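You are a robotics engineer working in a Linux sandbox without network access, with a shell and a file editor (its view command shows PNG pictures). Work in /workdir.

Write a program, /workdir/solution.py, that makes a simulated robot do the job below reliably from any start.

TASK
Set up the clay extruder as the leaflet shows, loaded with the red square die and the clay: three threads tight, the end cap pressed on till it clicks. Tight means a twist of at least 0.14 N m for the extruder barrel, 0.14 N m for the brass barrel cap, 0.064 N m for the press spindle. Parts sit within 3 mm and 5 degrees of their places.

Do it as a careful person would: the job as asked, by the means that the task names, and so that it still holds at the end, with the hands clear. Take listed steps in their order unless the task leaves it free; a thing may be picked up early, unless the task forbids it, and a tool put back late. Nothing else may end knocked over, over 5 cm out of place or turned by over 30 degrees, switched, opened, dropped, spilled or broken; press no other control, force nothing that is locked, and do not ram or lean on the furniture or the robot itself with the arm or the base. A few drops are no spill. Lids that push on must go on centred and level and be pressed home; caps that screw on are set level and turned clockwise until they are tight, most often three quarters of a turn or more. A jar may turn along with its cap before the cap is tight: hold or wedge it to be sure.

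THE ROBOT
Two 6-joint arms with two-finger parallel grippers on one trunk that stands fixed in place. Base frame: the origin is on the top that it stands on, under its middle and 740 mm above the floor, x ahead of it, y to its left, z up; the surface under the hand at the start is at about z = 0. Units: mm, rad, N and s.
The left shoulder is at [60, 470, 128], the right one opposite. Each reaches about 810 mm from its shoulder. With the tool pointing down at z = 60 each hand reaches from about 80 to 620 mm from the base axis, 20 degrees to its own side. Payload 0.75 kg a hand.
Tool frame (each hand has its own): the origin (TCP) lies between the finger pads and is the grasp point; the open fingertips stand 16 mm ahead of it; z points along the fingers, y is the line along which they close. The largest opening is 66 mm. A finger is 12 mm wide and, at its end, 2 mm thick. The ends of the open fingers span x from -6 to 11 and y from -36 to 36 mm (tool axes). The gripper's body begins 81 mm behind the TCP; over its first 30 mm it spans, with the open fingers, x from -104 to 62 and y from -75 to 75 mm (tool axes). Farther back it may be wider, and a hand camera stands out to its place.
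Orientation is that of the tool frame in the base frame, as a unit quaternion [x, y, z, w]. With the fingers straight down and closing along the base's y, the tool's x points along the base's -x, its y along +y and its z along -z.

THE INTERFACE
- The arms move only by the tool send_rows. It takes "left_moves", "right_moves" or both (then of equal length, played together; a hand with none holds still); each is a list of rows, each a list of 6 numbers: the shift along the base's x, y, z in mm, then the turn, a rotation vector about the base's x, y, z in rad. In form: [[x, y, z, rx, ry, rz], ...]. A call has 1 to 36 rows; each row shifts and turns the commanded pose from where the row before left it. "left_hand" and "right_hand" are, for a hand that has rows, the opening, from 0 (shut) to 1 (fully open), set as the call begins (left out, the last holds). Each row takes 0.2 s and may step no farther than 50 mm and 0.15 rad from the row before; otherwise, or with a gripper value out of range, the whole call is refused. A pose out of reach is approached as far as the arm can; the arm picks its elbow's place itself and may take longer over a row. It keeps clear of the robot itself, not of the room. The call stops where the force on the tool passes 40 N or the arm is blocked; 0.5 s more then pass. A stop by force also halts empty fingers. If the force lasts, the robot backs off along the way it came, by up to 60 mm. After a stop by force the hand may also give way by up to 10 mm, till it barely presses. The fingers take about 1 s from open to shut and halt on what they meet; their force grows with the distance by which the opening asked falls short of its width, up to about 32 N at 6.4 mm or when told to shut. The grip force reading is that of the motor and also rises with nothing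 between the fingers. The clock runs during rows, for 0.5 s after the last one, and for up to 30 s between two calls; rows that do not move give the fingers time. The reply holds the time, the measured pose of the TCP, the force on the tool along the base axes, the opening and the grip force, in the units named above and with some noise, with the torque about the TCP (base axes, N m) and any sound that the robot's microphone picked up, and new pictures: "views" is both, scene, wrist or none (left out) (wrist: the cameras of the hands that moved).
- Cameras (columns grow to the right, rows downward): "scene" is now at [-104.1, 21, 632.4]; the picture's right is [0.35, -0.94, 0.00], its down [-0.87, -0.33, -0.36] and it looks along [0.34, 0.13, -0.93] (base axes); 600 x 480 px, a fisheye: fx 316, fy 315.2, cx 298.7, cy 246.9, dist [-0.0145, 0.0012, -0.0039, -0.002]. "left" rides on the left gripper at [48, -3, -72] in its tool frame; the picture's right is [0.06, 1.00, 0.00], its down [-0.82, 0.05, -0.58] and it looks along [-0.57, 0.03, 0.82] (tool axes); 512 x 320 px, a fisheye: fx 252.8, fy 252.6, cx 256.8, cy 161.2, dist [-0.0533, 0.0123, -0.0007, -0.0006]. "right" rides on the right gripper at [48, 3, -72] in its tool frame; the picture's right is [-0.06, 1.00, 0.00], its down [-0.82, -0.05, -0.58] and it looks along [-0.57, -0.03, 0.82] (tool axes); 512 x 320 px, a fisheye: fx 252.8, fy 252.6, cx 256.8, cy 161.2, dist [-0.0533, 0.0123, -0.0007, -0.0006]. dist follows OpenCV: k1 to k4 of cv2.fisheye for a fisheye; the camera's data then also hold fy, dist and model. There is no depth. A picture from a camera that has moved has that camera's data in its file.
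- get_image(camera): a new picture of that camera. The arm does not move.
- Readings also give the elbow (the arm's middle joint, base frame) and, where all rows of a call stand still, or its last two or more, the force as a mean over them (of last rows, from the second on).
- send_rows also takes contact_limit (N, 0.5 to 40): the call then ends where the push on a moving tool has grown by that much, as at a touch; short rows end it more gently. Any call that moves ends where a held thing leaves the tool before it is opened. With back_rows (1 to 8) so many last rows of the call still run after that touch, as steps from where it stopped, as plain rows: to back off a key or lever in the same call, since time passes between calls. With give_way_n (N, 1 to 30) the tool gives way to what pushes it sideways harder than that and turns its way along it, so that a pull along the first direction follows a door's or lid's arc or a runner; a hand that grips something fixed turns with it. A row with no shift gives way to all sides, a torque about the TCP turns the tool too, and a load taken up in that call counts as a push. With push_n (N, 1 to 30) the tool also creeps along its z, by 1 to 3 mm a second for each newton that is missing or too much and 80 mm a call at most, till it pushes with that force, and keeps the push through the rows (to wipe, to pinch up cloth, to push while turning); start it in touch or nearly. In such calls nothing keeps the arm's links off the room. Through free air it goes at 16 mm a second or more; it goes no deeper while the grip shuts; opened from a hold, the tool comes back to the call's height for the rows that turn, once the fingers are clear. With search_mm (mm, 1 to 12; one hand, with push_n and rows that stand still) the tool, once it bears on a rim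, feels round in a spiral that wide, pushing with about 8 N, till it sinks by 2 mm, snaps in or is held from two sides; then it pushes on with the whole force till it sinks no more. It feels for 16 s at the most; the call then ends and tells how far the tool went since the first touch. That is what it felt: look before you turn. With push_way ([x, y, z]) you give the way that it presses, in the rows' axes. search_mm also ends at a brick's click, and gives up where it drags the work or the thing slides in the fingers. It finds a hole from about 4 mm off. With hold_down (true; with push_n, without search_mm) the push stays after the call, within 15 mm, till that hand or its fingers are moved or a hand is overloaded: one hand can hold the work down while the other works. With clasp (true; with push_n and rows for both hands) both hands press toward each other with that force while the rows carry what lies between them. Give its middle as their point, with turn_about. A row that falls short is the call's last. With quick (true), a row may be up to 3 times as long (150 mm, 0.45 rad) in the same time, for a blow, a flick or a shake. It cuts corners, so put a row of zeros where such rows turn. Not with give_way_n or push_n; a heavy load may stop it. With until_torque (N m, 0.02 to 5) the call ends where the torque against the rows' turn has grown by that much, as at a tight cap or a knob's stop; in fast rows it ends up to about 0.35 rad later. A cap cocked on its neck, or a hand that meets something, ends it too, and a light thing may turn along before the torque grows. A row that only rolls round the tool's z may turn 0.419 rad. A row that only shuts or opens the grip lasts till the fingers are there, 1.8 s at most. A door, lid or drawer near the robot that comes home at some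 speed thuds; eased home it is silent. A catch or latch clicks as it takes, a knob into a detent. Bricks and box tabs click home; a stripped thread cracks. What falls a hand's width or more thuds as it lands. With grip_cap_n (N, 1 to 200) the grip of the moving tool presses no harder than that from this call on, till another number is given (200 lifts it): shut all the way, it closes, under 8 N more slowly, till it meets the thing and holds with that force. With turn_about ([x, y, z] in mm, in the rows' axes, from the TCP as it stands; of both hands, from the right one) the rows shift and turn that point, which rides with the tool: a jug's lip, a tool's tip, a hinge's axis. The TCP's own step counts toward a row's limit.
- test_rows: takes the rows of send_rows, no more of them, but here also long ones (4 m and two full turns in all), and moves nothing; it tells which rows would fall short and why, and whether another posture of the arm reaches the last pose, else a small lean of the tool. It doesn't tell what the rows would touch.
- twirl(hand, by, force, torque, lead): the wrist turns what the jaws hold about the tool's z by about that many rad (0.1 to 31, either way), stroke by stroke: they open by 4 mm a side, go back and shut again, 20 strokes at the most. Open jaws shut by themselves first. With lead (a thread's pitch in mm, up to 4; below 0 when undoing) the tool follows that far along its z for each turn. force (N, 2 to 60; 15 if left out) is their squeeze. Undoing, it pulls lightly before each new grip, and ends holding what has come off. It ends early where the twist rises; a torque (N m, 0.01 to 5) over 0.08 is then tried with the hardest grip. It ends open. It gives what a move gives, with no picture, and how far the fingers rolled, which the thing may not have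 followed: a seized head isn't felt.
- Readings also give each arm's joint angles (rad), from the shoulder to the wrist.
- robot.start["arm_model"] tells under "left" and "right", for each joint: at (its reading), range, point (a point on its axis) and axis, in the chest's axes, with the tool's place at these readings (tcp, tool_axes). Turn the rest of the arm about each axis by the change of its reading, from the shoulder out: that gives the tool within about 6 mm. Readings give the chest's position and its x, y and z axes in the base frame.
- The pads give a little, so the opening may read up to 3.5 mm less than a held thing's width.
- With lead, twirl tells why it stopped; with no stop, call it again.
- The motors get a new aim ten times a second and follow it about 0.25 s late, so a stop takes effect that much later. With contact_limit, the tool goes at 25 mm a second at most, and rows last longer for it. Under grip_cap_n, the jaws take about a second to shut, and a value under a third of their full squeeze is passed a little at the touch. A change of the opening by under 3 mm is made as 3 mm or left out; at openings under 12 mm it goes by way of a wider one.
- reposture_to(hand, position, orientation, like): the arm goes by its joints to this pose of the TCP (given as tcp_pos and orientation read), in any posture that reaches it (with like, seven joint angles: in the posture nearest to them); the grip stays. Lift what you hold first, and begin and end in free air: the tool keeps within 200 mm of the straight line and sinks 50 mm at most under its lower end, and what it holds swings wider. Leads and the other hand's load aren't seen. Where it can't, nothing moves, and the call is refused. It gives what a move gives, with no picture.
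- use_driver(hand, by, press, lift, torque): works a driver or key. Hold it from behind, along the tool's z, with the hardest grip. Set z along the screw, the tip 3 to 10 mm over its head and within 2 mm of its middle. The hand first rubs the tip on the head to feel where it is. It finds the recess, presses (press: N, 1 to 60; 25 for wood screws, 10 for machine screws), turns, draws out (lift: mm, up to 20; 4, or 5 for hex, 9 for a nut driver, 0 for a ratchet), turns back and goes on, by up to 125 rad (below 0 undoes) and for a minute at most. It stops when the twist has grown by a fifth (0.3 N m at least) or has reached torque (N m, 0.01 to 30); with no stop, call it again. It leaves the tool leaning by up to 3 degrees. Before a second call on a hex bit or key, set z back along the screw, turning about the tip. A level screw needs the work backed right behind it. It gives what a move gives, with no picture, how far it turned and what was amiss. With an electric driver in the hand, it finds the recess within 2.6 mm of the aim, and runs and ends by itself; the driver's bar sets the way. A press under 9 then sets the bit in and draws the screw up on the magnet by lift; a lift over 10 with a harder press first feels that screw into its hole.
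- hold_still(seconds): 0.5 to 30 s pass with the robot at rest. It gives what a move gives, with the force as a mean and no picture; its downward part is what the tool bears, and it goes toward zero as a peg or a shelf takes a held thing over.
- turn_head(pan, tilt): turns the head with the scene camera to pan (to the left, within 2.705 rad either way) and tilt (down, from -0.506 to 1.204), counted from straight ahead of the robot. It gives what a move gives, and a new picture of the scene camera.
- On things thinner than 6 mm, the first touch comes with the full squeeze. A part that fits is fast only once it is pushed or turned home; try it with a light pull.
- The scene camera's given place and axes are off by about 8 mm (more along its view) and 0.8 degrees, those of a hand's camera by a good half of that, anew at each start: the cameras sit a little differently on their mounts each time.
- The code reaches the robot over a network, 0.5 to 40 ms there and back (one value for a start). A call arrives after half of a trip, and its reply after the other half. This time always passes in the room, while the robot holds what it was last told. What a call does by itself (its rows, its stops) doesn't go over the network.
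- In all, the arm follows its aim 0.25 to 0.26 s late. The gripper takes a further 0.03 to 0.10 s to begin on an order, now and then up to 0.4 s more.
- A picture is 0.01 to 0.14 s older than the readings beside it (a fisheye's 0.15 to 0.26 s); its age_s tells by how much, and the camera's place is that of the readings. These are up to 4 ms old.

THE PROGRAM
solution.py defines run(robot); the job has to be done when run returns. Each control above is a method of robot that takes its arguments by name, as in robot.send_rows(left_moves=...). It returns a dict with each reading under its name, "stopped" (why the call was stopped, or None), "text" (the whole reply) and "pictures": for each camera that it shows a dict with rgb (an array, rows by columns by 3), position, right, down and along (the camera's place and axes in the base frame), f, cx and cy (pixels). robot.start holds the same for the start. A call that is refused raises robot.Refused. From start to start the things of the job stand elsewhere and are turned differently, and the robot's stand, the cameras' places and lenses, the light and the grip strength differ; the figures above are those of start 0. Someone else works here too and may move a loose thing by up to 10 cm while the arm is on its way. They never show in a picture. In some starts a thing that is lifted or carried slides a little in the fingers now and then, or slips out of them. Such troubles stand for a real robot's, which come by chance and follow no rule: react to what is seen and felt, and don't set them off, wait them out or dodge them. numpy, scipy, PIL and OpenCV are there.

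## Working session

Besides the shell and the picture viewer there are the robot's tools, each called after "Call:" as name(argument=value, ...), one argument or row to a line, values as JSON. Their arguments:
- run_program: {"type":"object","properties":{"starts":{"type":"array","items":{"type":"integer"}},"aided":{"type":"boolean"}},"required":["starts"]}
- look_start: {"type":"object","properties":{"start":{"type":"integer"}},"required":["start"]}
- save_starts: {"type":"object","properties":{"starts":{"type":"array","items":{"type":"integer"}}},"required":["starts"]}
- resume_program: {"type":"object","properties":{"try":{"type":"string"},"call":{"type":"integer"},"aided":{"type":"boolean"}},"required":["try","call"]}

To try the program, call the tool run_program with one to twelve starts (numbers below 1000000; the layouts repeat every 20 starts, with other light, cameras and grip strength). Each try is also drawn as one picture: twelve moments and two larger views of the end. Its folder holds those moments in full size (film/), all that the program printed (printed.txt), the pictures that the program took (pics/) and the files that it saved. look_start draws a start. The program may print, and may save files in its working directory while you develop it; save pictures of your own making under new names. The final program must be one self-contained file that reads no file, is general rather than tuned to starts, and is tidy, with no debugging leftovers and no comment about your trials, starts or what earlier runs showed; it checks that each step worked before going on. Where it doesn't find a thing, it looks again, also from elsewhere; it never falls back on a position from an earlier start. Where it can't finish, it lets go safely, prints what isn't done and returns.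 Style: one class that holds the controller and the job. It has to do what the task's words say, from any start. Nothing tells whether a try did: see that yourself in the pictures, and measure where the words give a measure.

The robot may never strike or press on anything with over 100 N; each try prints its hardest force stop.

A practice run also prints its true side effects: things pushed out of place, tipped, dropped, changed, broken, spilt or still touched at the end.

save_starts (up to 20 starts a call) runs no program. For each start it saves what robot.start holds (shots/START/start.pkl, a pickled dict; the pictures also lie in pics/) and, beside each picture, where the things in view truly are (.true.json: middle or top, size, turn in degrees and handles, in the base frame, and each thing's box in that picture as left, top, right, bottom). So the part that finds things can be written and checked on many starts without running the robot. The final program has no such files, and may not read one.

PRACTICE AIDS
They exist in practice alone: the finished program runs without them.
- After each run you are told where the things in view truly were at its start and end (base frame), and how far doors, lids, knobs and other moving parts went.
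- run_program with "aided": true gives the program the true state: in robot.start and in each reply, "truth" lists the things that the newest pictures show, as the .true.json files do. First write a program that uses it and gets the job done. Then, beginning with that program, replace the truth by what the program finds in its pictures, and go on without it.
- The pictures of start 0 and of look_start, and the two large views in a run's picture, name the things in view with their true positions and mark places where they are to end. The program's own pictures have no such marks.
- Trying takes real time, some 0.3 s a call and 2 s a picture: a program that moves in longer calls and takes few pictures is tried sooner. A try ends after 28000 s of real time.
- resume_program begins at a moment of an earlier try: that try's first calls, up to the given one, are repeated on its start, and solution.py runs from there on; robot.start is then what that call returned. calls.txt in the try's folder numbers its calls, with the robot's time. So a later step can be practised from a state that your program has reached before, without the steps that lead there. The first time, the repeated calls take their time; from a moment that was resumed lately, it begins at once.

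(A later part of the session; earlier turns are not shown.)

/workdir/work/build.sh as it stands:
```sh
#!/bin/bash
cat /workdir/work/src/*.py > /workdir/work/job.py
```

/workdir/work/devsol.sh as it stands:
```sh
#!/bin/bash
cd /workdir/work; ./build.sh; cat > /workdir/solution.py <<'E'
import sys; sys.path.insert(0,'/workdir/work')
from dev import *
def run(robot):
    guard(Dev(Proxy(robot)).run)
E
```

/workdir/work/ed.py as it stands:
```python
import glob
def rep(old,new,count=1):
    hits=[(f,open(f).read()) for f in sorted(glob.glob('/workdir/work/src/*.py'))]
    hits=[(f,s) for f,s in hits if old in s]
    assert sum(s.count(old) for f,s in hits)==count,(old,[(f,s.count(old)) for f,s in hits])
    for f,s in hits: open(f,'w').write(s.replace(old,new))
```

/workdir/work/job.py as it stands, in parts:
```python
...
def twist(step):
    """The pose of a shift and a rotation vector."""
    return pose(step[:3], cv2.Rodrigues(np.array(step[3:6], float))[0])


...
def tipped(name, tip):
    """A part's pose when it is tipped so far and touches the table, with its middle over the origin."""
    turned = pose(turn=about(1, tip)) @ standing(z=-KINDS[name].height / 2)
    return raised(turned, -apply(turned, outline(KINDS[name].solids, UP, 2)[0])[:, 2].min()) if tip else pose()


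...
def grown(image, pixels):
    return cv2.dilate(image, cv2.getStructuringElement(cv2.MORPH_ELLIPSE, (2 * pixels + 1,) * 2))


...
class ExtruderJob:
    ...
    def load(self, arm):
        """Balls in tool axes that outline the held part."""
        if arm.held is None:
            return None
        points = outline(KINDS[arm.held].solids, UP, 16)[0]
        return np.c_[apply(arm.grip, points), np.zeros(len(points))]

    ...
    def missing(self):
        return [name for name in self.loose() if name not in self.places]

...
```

```bash
cd /workdir/work; ./sd 035 1 16 7 10
```

```text
== 1
 54 DROP die at 207 -122 23 
 64 UPSET die 206 -122 9 0 0 truth 208 -134 9 -69 0 
 67 EXAM die 207 -122 9 0 1 truth 208 -134 9 -69 0 
 67 RESULT die 208 -134 9 -69 0 
 82 DROP end cap at 214 -26 115 
 92 UPSET end cap 220 -33 10 90 -50 truth 220 -45 10 -150 90 
 95 EXAM end cap 218 -33 10 90 -59 truth 220 -45 10 -150 90 
 121 EXAM end cap 314 139 7 0 0 truth 317 127 8 -17 0 
 121 RESULT end cap 317 127 8 -17 0 
 138 DROP piston at 430 91 64 
 148 UPSET piston 427 87 16 0 0 truth 429 75 16 41 0 
 151 EXAM piston 427 88 16 0 0 truth 429 75 16 41 0 
 151 RESULT piston 429 75 16 41 0 
 166 DROP barrel at 346 264 62 
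 176 UPSET barrel 309 355 25 93 -53 truth 306 338 26 -104 93 
 179 EXAM barrel 302 350 26 93 128 truth 306 338 26 -104 93 
 207 EXAM barrel 124 -193 44 0 0 truth 126 -204 44 -115 0 
 207 RESULT barrel 126 -204 44 -115 0 
 215 the cap is not where it was
 222 UPSET barrel 125 -193 44 0 0 truth 126 -204 44 -115 0 
 225 EXAM cap 197 -364 18 0 0 truth 200 -375 18 131 0 
 225 RESULT cap 200 -375 18 131 0 
 244 DROP spindle at 428 -60 85 
 254 UPSET spindle 444 -90 50 0 6 truth 367 81 10 6 83 
 258 the spindle is not in its block
 267 UPSET spindle 517 -67 10 84 -93 truth 367 81 10 6 83 
 271 EXAM spindle 536 -43 10 84 74 truth 367 81 10 6 83 
 271 the spindle cannot be gripped where it stands
 280 UPSET spindle 519 -64 10 84 90 truth 367 81 10 6 83 
 284 EXAM spindle 535 -47 10 84 75 truth 367 81 10 6 83 
 291 UPSET spindle 528 -18 10 84 90 truth 367 81 10 6 83 
 300 the spindle is not where it seemed to be
 307 UPSET spindle 365 95 10 84 -83 truth 367 81 10 6 83 
 309 EXAM spindle 365 94 10 84 -88 truth 367 81 10 6 83 
 339 EXAM spindle 361 346 10 84 -24 truth 365 333 10 63 83 
 371 the spindle does not go down
 390 RESULT spindle 445 -100 51 -9 0 
 397 UPSET spindle 444 -87 50 0 6 truth 445 -100 51 -9 0 
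== 16
 57 DROP die at 446 55 61 
 67 UPSET die 446 55 9 0 0 truth 455 54 9 -173 0 
 70 EXAM die 447 55 9 0 3 truth 455 54 9 -173 0 
 70 RESULT die 455 54 9 -173 0 
 89 DROP spindle at 295 -64 111 
 99 UPSET spindle 253 -125 50 0 -10 truth 307 -64 53 -102 0 
 103 the spindle is not in its block
 110 UPSET spindle -39 37 44 0 0 truth 307 -64 53 -102 0 
 110 the spindle is not where it seemed to be
 116 UPSET spindle 540 -244 10 84 -93 truth 307 -64 53 -102 0 
 127 UPSET spindle -39 36 44 0 0 truth 307 -64 53 -102 0 
 133 UPSET spindle 542 -242 10 84 92 truth 307 -64 53 -102 0 
 144 UPSET spindle 542 -202 10 84 91 truth 307 -64 53 -102 0 
 155 UPSET spindle 541 -198 10 84 -90 truth 307 -64 53 -102 0 
 160 RESULT spindle 307 -64 53 -102 0 
 168 UPSET spindle 535 85 10 84 -90 truth 307 -64 53 -102 0 
 176 the piston is not where it was
 186 EXAM piston 357 -462 16 0 0 truth 368 -464 16 -75 0 
 203 DROP piston at 399 -405 50 
 213 UPSET piston 396 -403 16 0 0 truth 409 -404 16 -68 0 
 216 EXAM piston 396 -402 16 0 0 truth 409 -404 16 -68 0 
 216 RESULT piston 409 -404 16 -68 0 
 238 DROP cap at 191 -182 79 
 248 UPSET cap 163 -190 18 0 0 truth 174 -192 18 -98 0 
 251 EXAM cap 164 -189 18 0 0 truth 174 -192 18 -98 0 
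 251 RESULT cap 174 -192 18 -98 0 
 270 DROP barrel at 434 196 63 
 280 UPSET barrel 410 256 25 93 -65 truth 418 248 26 17 93 
 283 EXAM barrel 411 248 26 93 114 truth 418 248 26 17 93 
 309 EXAM barrel 123 216 44 0 0 truth 130 211 44 116 0 
 309 RESULT barrel 130 211 44 116 0 
 331 DROP end cap at 226 54 57 
 341 UPSET end cap 205 17 7 180 0 truth 213 13 8 151 180 
 343 EXAM end cap 204 16 7 180 -150 truth 213 13 8 151 180 
 372 EXAM end cap 368 -179 9 90 -137 truth 378 -180 10 134 90 
 399 EXAM end cap 363 -179 7 0 0 truth 373 -180 8 61 0 
 399 RESULT end cap 373 -180 8 61 0 
 406 UPSET end cap 361 -176 10 90 71 truth 373 -180 8 61 0 
== 7
 57 DROP cap at 146 -67 86 
 67 UPSET cap 144 -67 18 0 0 truth 145 -66 18 -164 0 
 70 EXAM cap 146 -66 18 0 0 truth 145 -66 18 -164 0 
 70 RESULT cap 145 -66 18 -164 0 
 87 DROP spindle at 397 -150 63 
 97 UPSET spindle 398 -170 50 0 1 truth 367 -101 10 -84 83 
 101 the spindle is not in its block
 108 UPSET spindle 370 -104 10 84 -172 truth 367 -101 10 -84 83 
 110 EXAM spindle 370 -103 10 84 -173 truth 367 -101 10 -84 83 
 141 RESULT spindle 396 -166 51 -139 0 
 158 DROP end cap at 315 -153 60 
 168 UPSET end cap 309 -153 10 90 -111 truth 309 -149 8 -24 0 
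 171 EXAM end cap 310 -152 7 0 0 truth 309 -149 8 -24 0 
 206 the end cap does not click
 228 RESULT end cap 281 -153 8 -25 0 
 249 DROP barrel at 319 83 65 
 259 UPSET barrel 488 55 26 93 -82 truth 410 300 26 56 93 
 269 the barrel is not where it seemed to be
 276 UPSET barrel 422 297 25 93 -35 truth 410 300 26 56 93 
 278 EXAM barrel 413 296 26 93 138 truth 410 300 26 56 93 
 313 EXAM barrel 123 -208 44 0 0 truth 124 -207 44 85 0 
 313 RESULT barrel 124 -207 44 85 0 
 331 DROP piston at 272 -48 100 
 345 UPSET piston None truth 271 -46 24 -179 0 
 359 the piston is not where it seemed to be
 494 EXAM piston 495 73 13 120 6 truth 271 -46 24 -179 0 
 498 the piston is not where it was
 532 RESULT piston 271 -46 24 -179 0 
 591 DROP die at 468 221 55 
 601 UPSET die 468 220 9 0 0 truth 465 220 9 27 0 
 604 EXAM die 469 217 9 0 0 truth 465 220 9 27 0 
 604 RESULT die 465 220 9 27 0 
 611 UPSET die 468 219 9 0 0 truth 465 220 9 27 0 
== 10
 58 DROP piston at 431 56 75 
 68 UPSET piston 463 63 16 0 0 truth 453 80 16 149 0 
 71 EXAM piston 461 62 16 0 0 truth 453 80 16 149 0 
 71 RESULT piston 453 80 16 149 0 
 90 DROP cap at 446 -226 62 
 100 UPSET cap 451 -225 18 0 0 truth 442 -205 18 85 0 
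 103 EXAM cap 448 -224 18 0 0 truth 442 -205 18 85 0 
 103 RESULT cap 442 -205 18 85 0 
 121 DROP end cap at 264 -52 126 
 131 UPSET end cap 245 -60 10 90 -132 truth 237 -43 10 116 90 
 133 EXAM end cap 244 -60 10 90 27 truth 237 -43 10 116 90 
 162 EXAM end cap 197 -196 7 0 0 truth 191 -179 8 14 0 
 162 RESULT end cap 191 -179 8 14 0 
 179 DROP die at 195 177 65 
 189 UPSET die 228 206 9 0 0 truth 218 222 9 -98 0 
 192 EXAM die 227 204 9 0 -3 truth 218 222 9 -98 0 
 192 RESULT die 218 222 9 -98 0 
 196 the spindle is not where it was
 209 RESULT spindle 290 -155 51 -77 0 
 229 DROP barrel at 310 130 61 
 239 UPSET barrel 401 245 25 93 114 truth 385 262 26 -163 93 
 242 EXAM barrel 393 243 26 93 105 truth 385 262 26 -163 93 
 269 EXAM barrel 119 250 44 0 0 truth 110 265 44 157 0 
 269 RESULT barrel 110 265 44 157 0 
 276 UPSET barrel 119 251 44 0 0 truth 110 265 44 157 0 
```

```bash
cd /workdir/work; cat m4.py bestfit.py; grep -E "^\[(27[01]|28[34])\]  fit" ../runs/035_start1/log.txt | sort -k7 -n -r | head -4; ls ../runs/035_start1/pics | grep -E "^26[0-9]|^27"
```

```text
import sys,cv2,numpy as np
# m4.py cols x0,y0,x1,y1 path...
cols=int(sys.argv[1]); x0,y0,x1,y1=map(int,sys.argv[2].split(','))
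import glob
ims=[]
for p in sys.argv[3:]:
    f=glob.glob('/workdir/runs/'+p.replace('/','*/o',1)+'.jpg') if not p.startswith('/') else [p]
    im=cv2.imread(f[0])[y0:y1,x0:x1].copy(); cv2.putText(im,p[-22:],(4,14),0,.45,(0,255,255),1); ims.append(im)
while len(ims)%cols: ims.append(0*ims[0])
cv2.imwrite('a.png',np.vstack([np.hstack(ims[i:i+cols]) for i in range(0,len(ims),cols)]))
import sys,re,glob
# bestfit.py folder call : the label of the best fit of that call
L=[l for l in open(f'/workdir/runs/{sys.argv[1]}/log.txt') if l.startswith(f'[{sys.argv[2]}]') and ' fit ' in l and 'sight' not in l]
b=max(L,key=lambda l:float(l.split()[5])+float(l.split()[7])).split(); n,k=b[2].split('_'); print(f'{sys.argv[1]}/{int(n):04d}_{k}')
[284]  fit 284_3 recognise found 0.53 merit 0.32 moved [  1.4 -11.7  15.1] [ 6.1 -0.2 -0.7]
[284]  fit 284_20 recognise found 0.53 merit 0.32 moved [  1.4 -11.7  15.1] [ 6.1 -0.2 -0.7]
[284]  fit 284_18 recognise found 0.56 merit 0.38 moved [  2.3 -13.2  22.2] [-4.7 -0.   0.5]
[284]  fit 284_1 sight_stand found 0.80 merit 0.55 moved [-0.8 -0.1  1.2] [0.1 0.2 0.1]
264_right.json
264_right.png
268_right.json
268_right.png
278_right.json
278_right.png
```

```bash
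cd /workdir/work; python3 m4.py 2 100,0,900,560 /workdir/runs/035_start1/o0284_18.jpg /workdir/runs/$(python3 bestfit.py 035_start1 309 | sed 's#/#/o#').jpg /workdir/runs/$(python3 bestfit.py 035_start16 127 | sed 's#/#/o#').jpg /workdir/runs/$(python3 bestfit.py 035_start16 133 | sed 's#/#/o#').jpg 2>&1 | tail -1; grep -E "^\[(12[0-9]|13[0-3])\]" ../runs/035_start16/log.txt | cut -c1-130 | head -20
```

```text
TypeError: 'NoneType' object is not subscriptable
[120]  fit 120_1 sight_stand found 0.00 merit 0.00 moved [ 0. -0.  0.] [ 0.  0. -0.]
[121]   go r glide 19 at [ 300.3 -399.7  239.1] err [ 0.3  0.3 -0.9] dq [ 2 -1 -2 -1 -4 -1]
[121] SETBACK the spindle is not where it seemed to be < advance advance identify identify
[122]   go l relax 1 at [298.8 401.2 240.3] err [-0.1  0.1  0. ] dq [0 0 0 0 0 0]
[124]   go r relax 1 at [ 300.  -399.8  239. ] err [ 0. -0. -0.] dq [ 0 -1  1  0  2  0]
[127] SURVEY missing []
[127] UPSET die (array([446.1,  55.7,   9. ]), 0, 0) truth ([455.0, 54.0, 9.0], -173.0, 0, [0.0, 18.0])
[127] UPSET spindle (array([-39.2,  36.9,  44.3]), 0, 0) truth ([307.0, -64.0, 53.0], -102.0, 0, [8.0, 97.0])
[127] SETBACK the spindle is not where it seemed to be < examine2 identify identify
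[128]   go l relax 1 at [298.5 401.4 240. ] err [-0.2  0.2 -0.3] dq [ 1  1 -2  0 -1  1]
[130]   go r relax 1 at [ 299.7 -399.9  239.2] err [-0.1  0.  -0. ] dq [0 0 0 0 0 0]
[133] SURVEY missing []
[133] UPSET die (array([446.2,  55.8,   9. ]), 0, 0) truth ([455.0, 54.0, 9.0], -173.0, 0, [0.0, 18.0])
[133] UPSET spindle (array([ 542.3, -242.1,   10. ]), 84, 92) truth ([307.0, -64.0, 53.0], -102.0, 0, [8.0, 97.0])
[133] CHECKPOINT 133
[133] ADVANCE spindle t 251.0Traceback (most recent call last):
  File "/workdir/work/bestfit.py", line 4, in <module>
    b=max(L,key=lambda l:float(l.split()[5])+float(l.split()[7])).split(); n,k=b[2].split('_'); print(f'{sys.argv[1]}/{int(n):04d}_{k}')
      ~~~^^^^^^^^^^^^^^^^^^^^^^^^^^^^^^^^^^^^^^^^^^^^^^^^^^^^^^^^
ValueError: max() iterable argument is empty
Traceback (most recent call last):
  File "/workdir/work/bestfit.py", line 4, in <module>
    b=max(L,key=lambda l:float(l.split()[5])+float(l.split()[7])).split(); n,k=b[2].split('_'); print(f'{sys.argv[1]}/{int(n):04d}_{k}')
      ~~~^^^^^^^^^^^^^^^^^^^^^^^^^^^^^^^^^^^^^^^^^^^^^^^^^^^^^^^^
ValueError: max() iterable argument is empty
```

```bash
cd /workdir/work; ls ../runs/035_start1/pics | grep scene.png | tr '\n' ' '; python3 - <<'E'
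import cv2,numpy as np,glob
a=cv2.imread('/workdir/runs/035_start1/o0284_18.jpg')[0:600,100:900]
f=sorted(glob.glob('/workdir/runs/035_start1/pics/*scene.png')); f=[x for x in f if 262<int(x.split('/')[-1][:3])<285]; print(f)
b=cv2.imread(f[0]); b=cv2.resize(b,None,fx=2,fy=2,interpolation=cv2.INTER_CUBIC)[50:650,200:1000]
cv2.imwrite('a.png',np.hstack([a,b]))
E
```

```text
000_scene.png 010_scene.png 011_scene.png 078_scene.png 079_scene.png 111_scene.png 112_scene.png 175_scene.png 176_scene.png 205_scene.png 206_scene.png 255_scene.png 256_scene.png 289_scene.png 290_scene.png 300_scene.png 301_scene.png 302_scene.png 303_scene.png 314_scene.png 315_scene.png 316_scene.png 317_scene.png 328_scene.png 329_scene.png 345_scene.png 346_scene.png 439_scene.png 440_scene.png []Traceback (most recent call last):
  File "<stdin>", line 4, in <module>
IndexError: list index out of range
```

View /workdir/work/a.png

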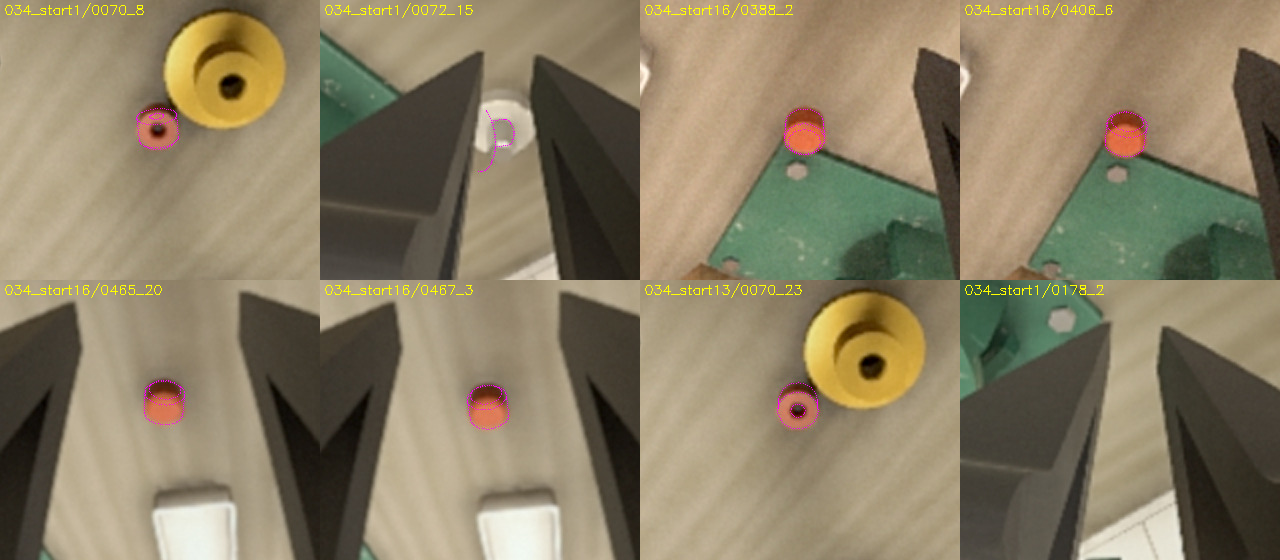

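```bash
cd /workdir/work; python3 - <<'E'
import cv2,numpy as np,glob
a=cv2.imread('/workdir/runs/035_start1/o0284_18.jpg')[0:560,150:850]
b=cv2.imread('/workdir/runs/035_start1/pics/301_scene.png'); b=cv2.resize(b,None,fx=2,fy=2,interpolation=cv2.INTER_CUBIC)[50:610,250:950]
cv2.imwrite('a.png',np.hstack([a,b]))
E
```

```text
(no output)
```

View /workdir/work/a.png

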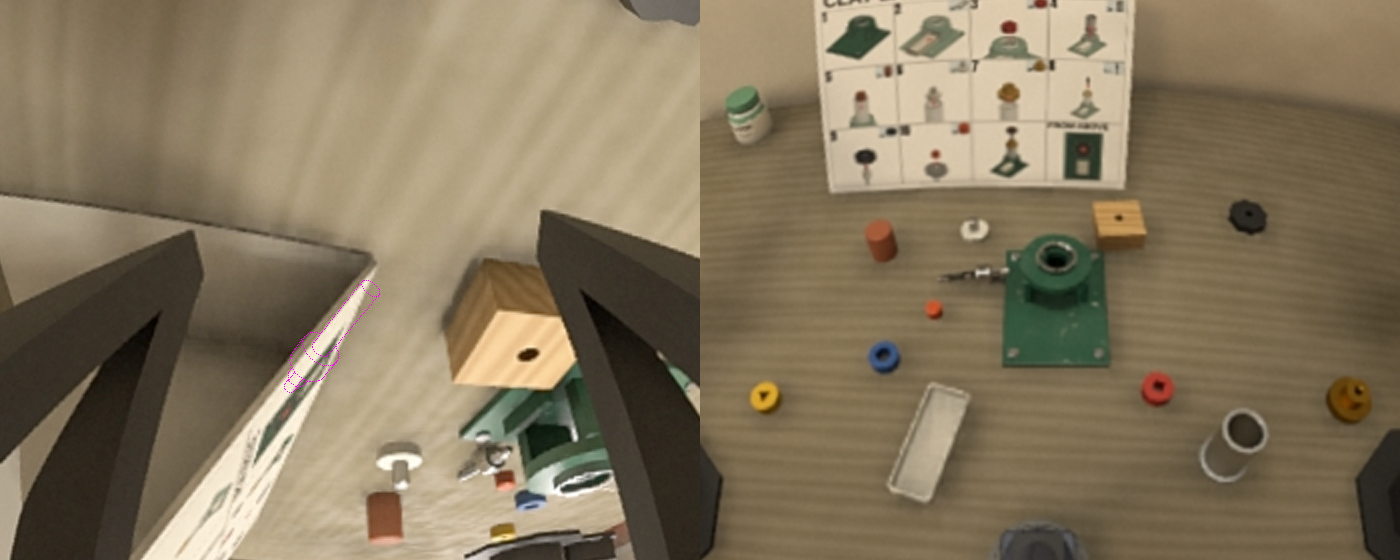

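```bash
cd /workdir/work; python3 - <<'E'
import cv2,numpy as np,glob,json
def T(f):
    l=np.log(cv2.GaussianBlur(cv2.imread(f)[...,::-1].astype(np.float32),(0,0),.7)+20); return np.dstack([l.mean(2),l[...,0]-l[...,1],l[...,2]-l[...,1]])
out=[]
for s,k in ((1,None),(16,None),(7,None),(10,None)):
    F=sorted(glob.glob(f'/workdir/runs/035_start{s}/pics/*scene.png'))
    J=[json.load(open(f[:-3]+'json')) for f in F]
    key=lambda j: round(j['along'][1],1) if 'along' in j else None
    F0=[f for f,j in zip(F,J) if key(j)==key(J[2])]
    a,b=T(F0[1]),T(F0[len(F0)*2//3|1])
    d=b-a; d-=np.median(d,(0,1)); print(s,F0[1][-14:],F0[len(F0)*2//3|1][-14:],np.median(b-a,(0,1)).round(3),np.percentile(abs(d),[50,90],axis=(0,1)).round(3).tolist())
    out.append(np.clip(np.linalg.norm(d,axis=2)*600,0,255).astype(np.uint8))
cv2.imwrite('a.png',np.vstack([np.hstack(out[:2]),np.hstack(out[2:])]))
E
```

```text
1 /011_scene.png /315_scene.png [ 0. -0.  0.] [[0.009, 0.004, 0.004], [0.061, 0.014, 0.017]]
16 /010_scene.png /242_scene.png [ 0.002 -0.     0.   ] [[0.008, 0.003, 0.004], [0.055, 0.013, 0.014]]
7 /011_scene.png /502_scene.png [-0.001  0.    -0.   ] [[0.011, 0.004, 0.005], [0.085, 0.016, 0.019]]
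10 /011_scene.png /236_scene.png [ 0.  0. -0.] [[0.014, 0.007, 0.008], [0.063, 0.022, 0.026]]
```

View /workdir/work/a.png

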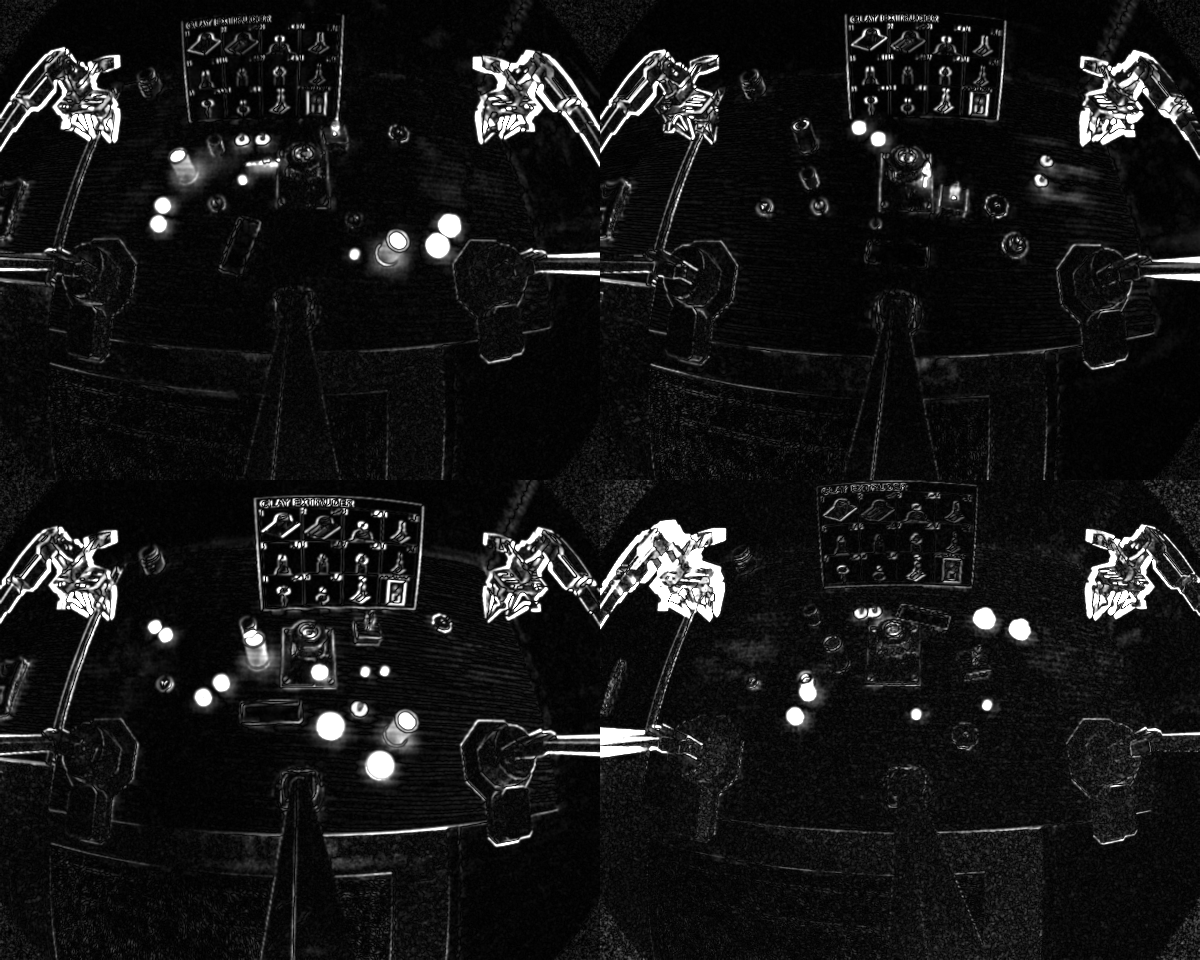

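```bash
cd /workdir/work; cat > e7.py <<'E'
from ed import rep
rep('''                  flows={}, table=None)
''','''                  flows={}, table=None, fresh=1)
''')
rep('''def table_tones(view):''','''def changed(before, after):
    """The pixels near which a picture shows something that an earlier one from about the same place did not."""
    near = np.ones((4, 4), np.uint8)
    beyond = after - np.clip(after, cv2.erode(before, near), cv2.dilate(before, near))
    return grown((cv2.GaussianBlur(norm(beyond, axis=2), (0, 0), 1.5) > 0.03).astype(np.uint8), 4)


def table_tones(view):''')
rep('''    """How well each pixel has the thing's colour, from 0 to 1."""
    apart = (((view.tones - table_tones(view) - thing.colour) / thing.spread) ** 2).sum(2)
    return ((view.mask == 0) / (1 + (apart / 4.5) ** 3)).astype(np.float32)
''','''    """How well each pixel has the thing's colour, from 0 to 1. What has fallen was not there at first."""
    apart = (((view.tones - table_tones(view) - thing.colour) / thing.spread) ** 2).sum(2)
    return ((view.mask == 0) * (view.fresh if thing.fallen else 1) / (1 + (apart / 4.5) ** 3)).astype(np.float32)
''')
rep('''                  yaws=yaws, flips=[0.0])''','''                  yaws=yaws, flips=[0.0], fallen=False)''')
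rep("""'rest': tipped(name, tip)})""","""'rest': tipped(name, tip), 'fallen': True})""")
rep('''        view.eye, view.camera = self.head, lambda state: view.given @ twist(state)
''','''        view.eye, view.camera = self.head, lambda state: view.given @ twist(state)
        view.fresh = changed(self.first_tones.setdefault(pan, view.tones), view.tones)
''')
rep('''        for pan in (0.0, 0.6, -0.6):''','''        for pan in PANS:''')
rep('''            if not self.missing():
                break
        if self.stand is None:''','''            if not self.missing() and len(self.first_tones) == len(PANS):
                break
        if self.stand is None:''')
rep("EXACT = (","PANS = (0.0, 0.6, -0.6)\nEXACT = (")
rep('''        self.first_places = {}
''','''        self.first_places = {}
        self.first_tones = {}
''')
E
python3 e7.py; sed -i 's/near = np.ones((4, 4), np.uint8)/near = np.ones((3, 3), np.uint8)/' src/30_vision.py; ./build.sh; python3 - <<'E'
import cv2,numpy as np,glob,json
from job import changed
def T(f):
    l=np.log(cv2.GaussianBlur(cv2.imread(f)[...,::-1].astype(np.float32),(0,0),.7)+20); return np.dstack([l.mean(2),l[...,0]-l[...,1],l[...,2]-l[...,1]])
out=[]
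for s,a,b in ((1,11,315),(16,11,242),(7,11,502),(7,11,None)):
    F=sorted(glob.glob(f'/workdir/runs/035_start{s}/pics/*scene.png'))
    if b is None: b=[int(f[-13:-10]) for f in F if 280<int(f[-13:-10])<330][1]
    a,b=(f'/workdir/runs/035_start{s}/pics/{k:03d}_scene.png' for k in (a,b))
    im=cv2.imread(b); c=changed(T(a),T(b)); im[c==0]//=3; out.append(im[20:340])
cv2.imwrite('a.png',np.vstack([np.hstack(out[:2]),np.hstack(out[2:])]))
E
```

```text
(no output)
```

View /workdir/work/a.png

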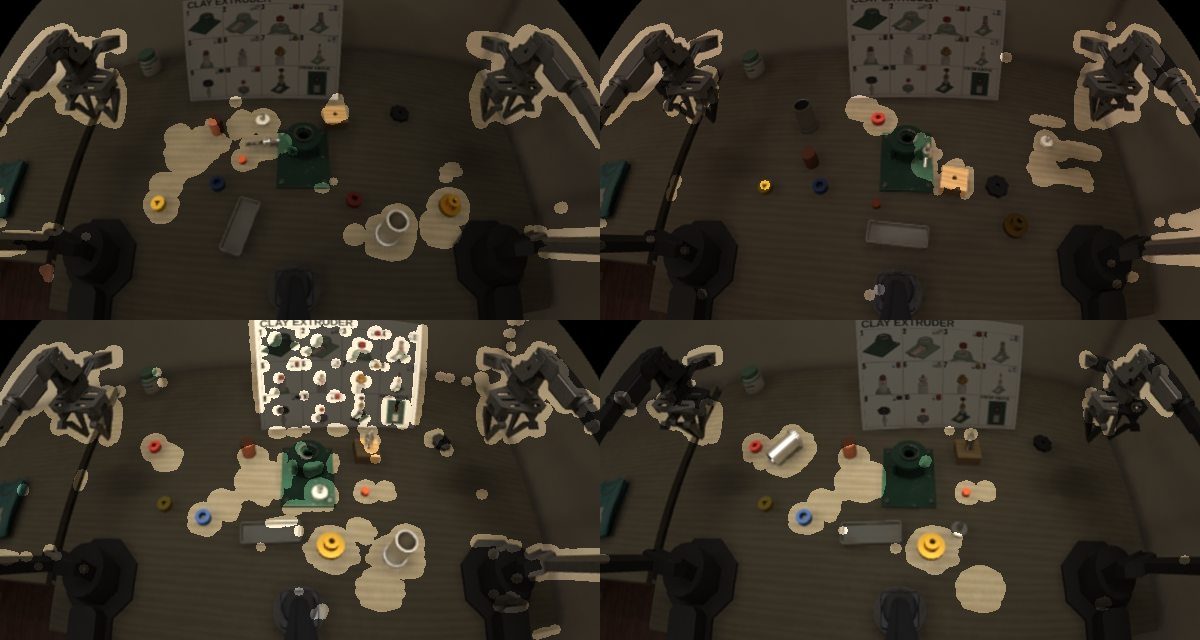

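```bash
cd /workdir/work; sed -i 's/near = np.ones((3, 3), np.uint8)/near = np.ones((5, 5), np.uint8)/' src/30_vision.py; ./devsol.sh
```

```text
(no output)
```

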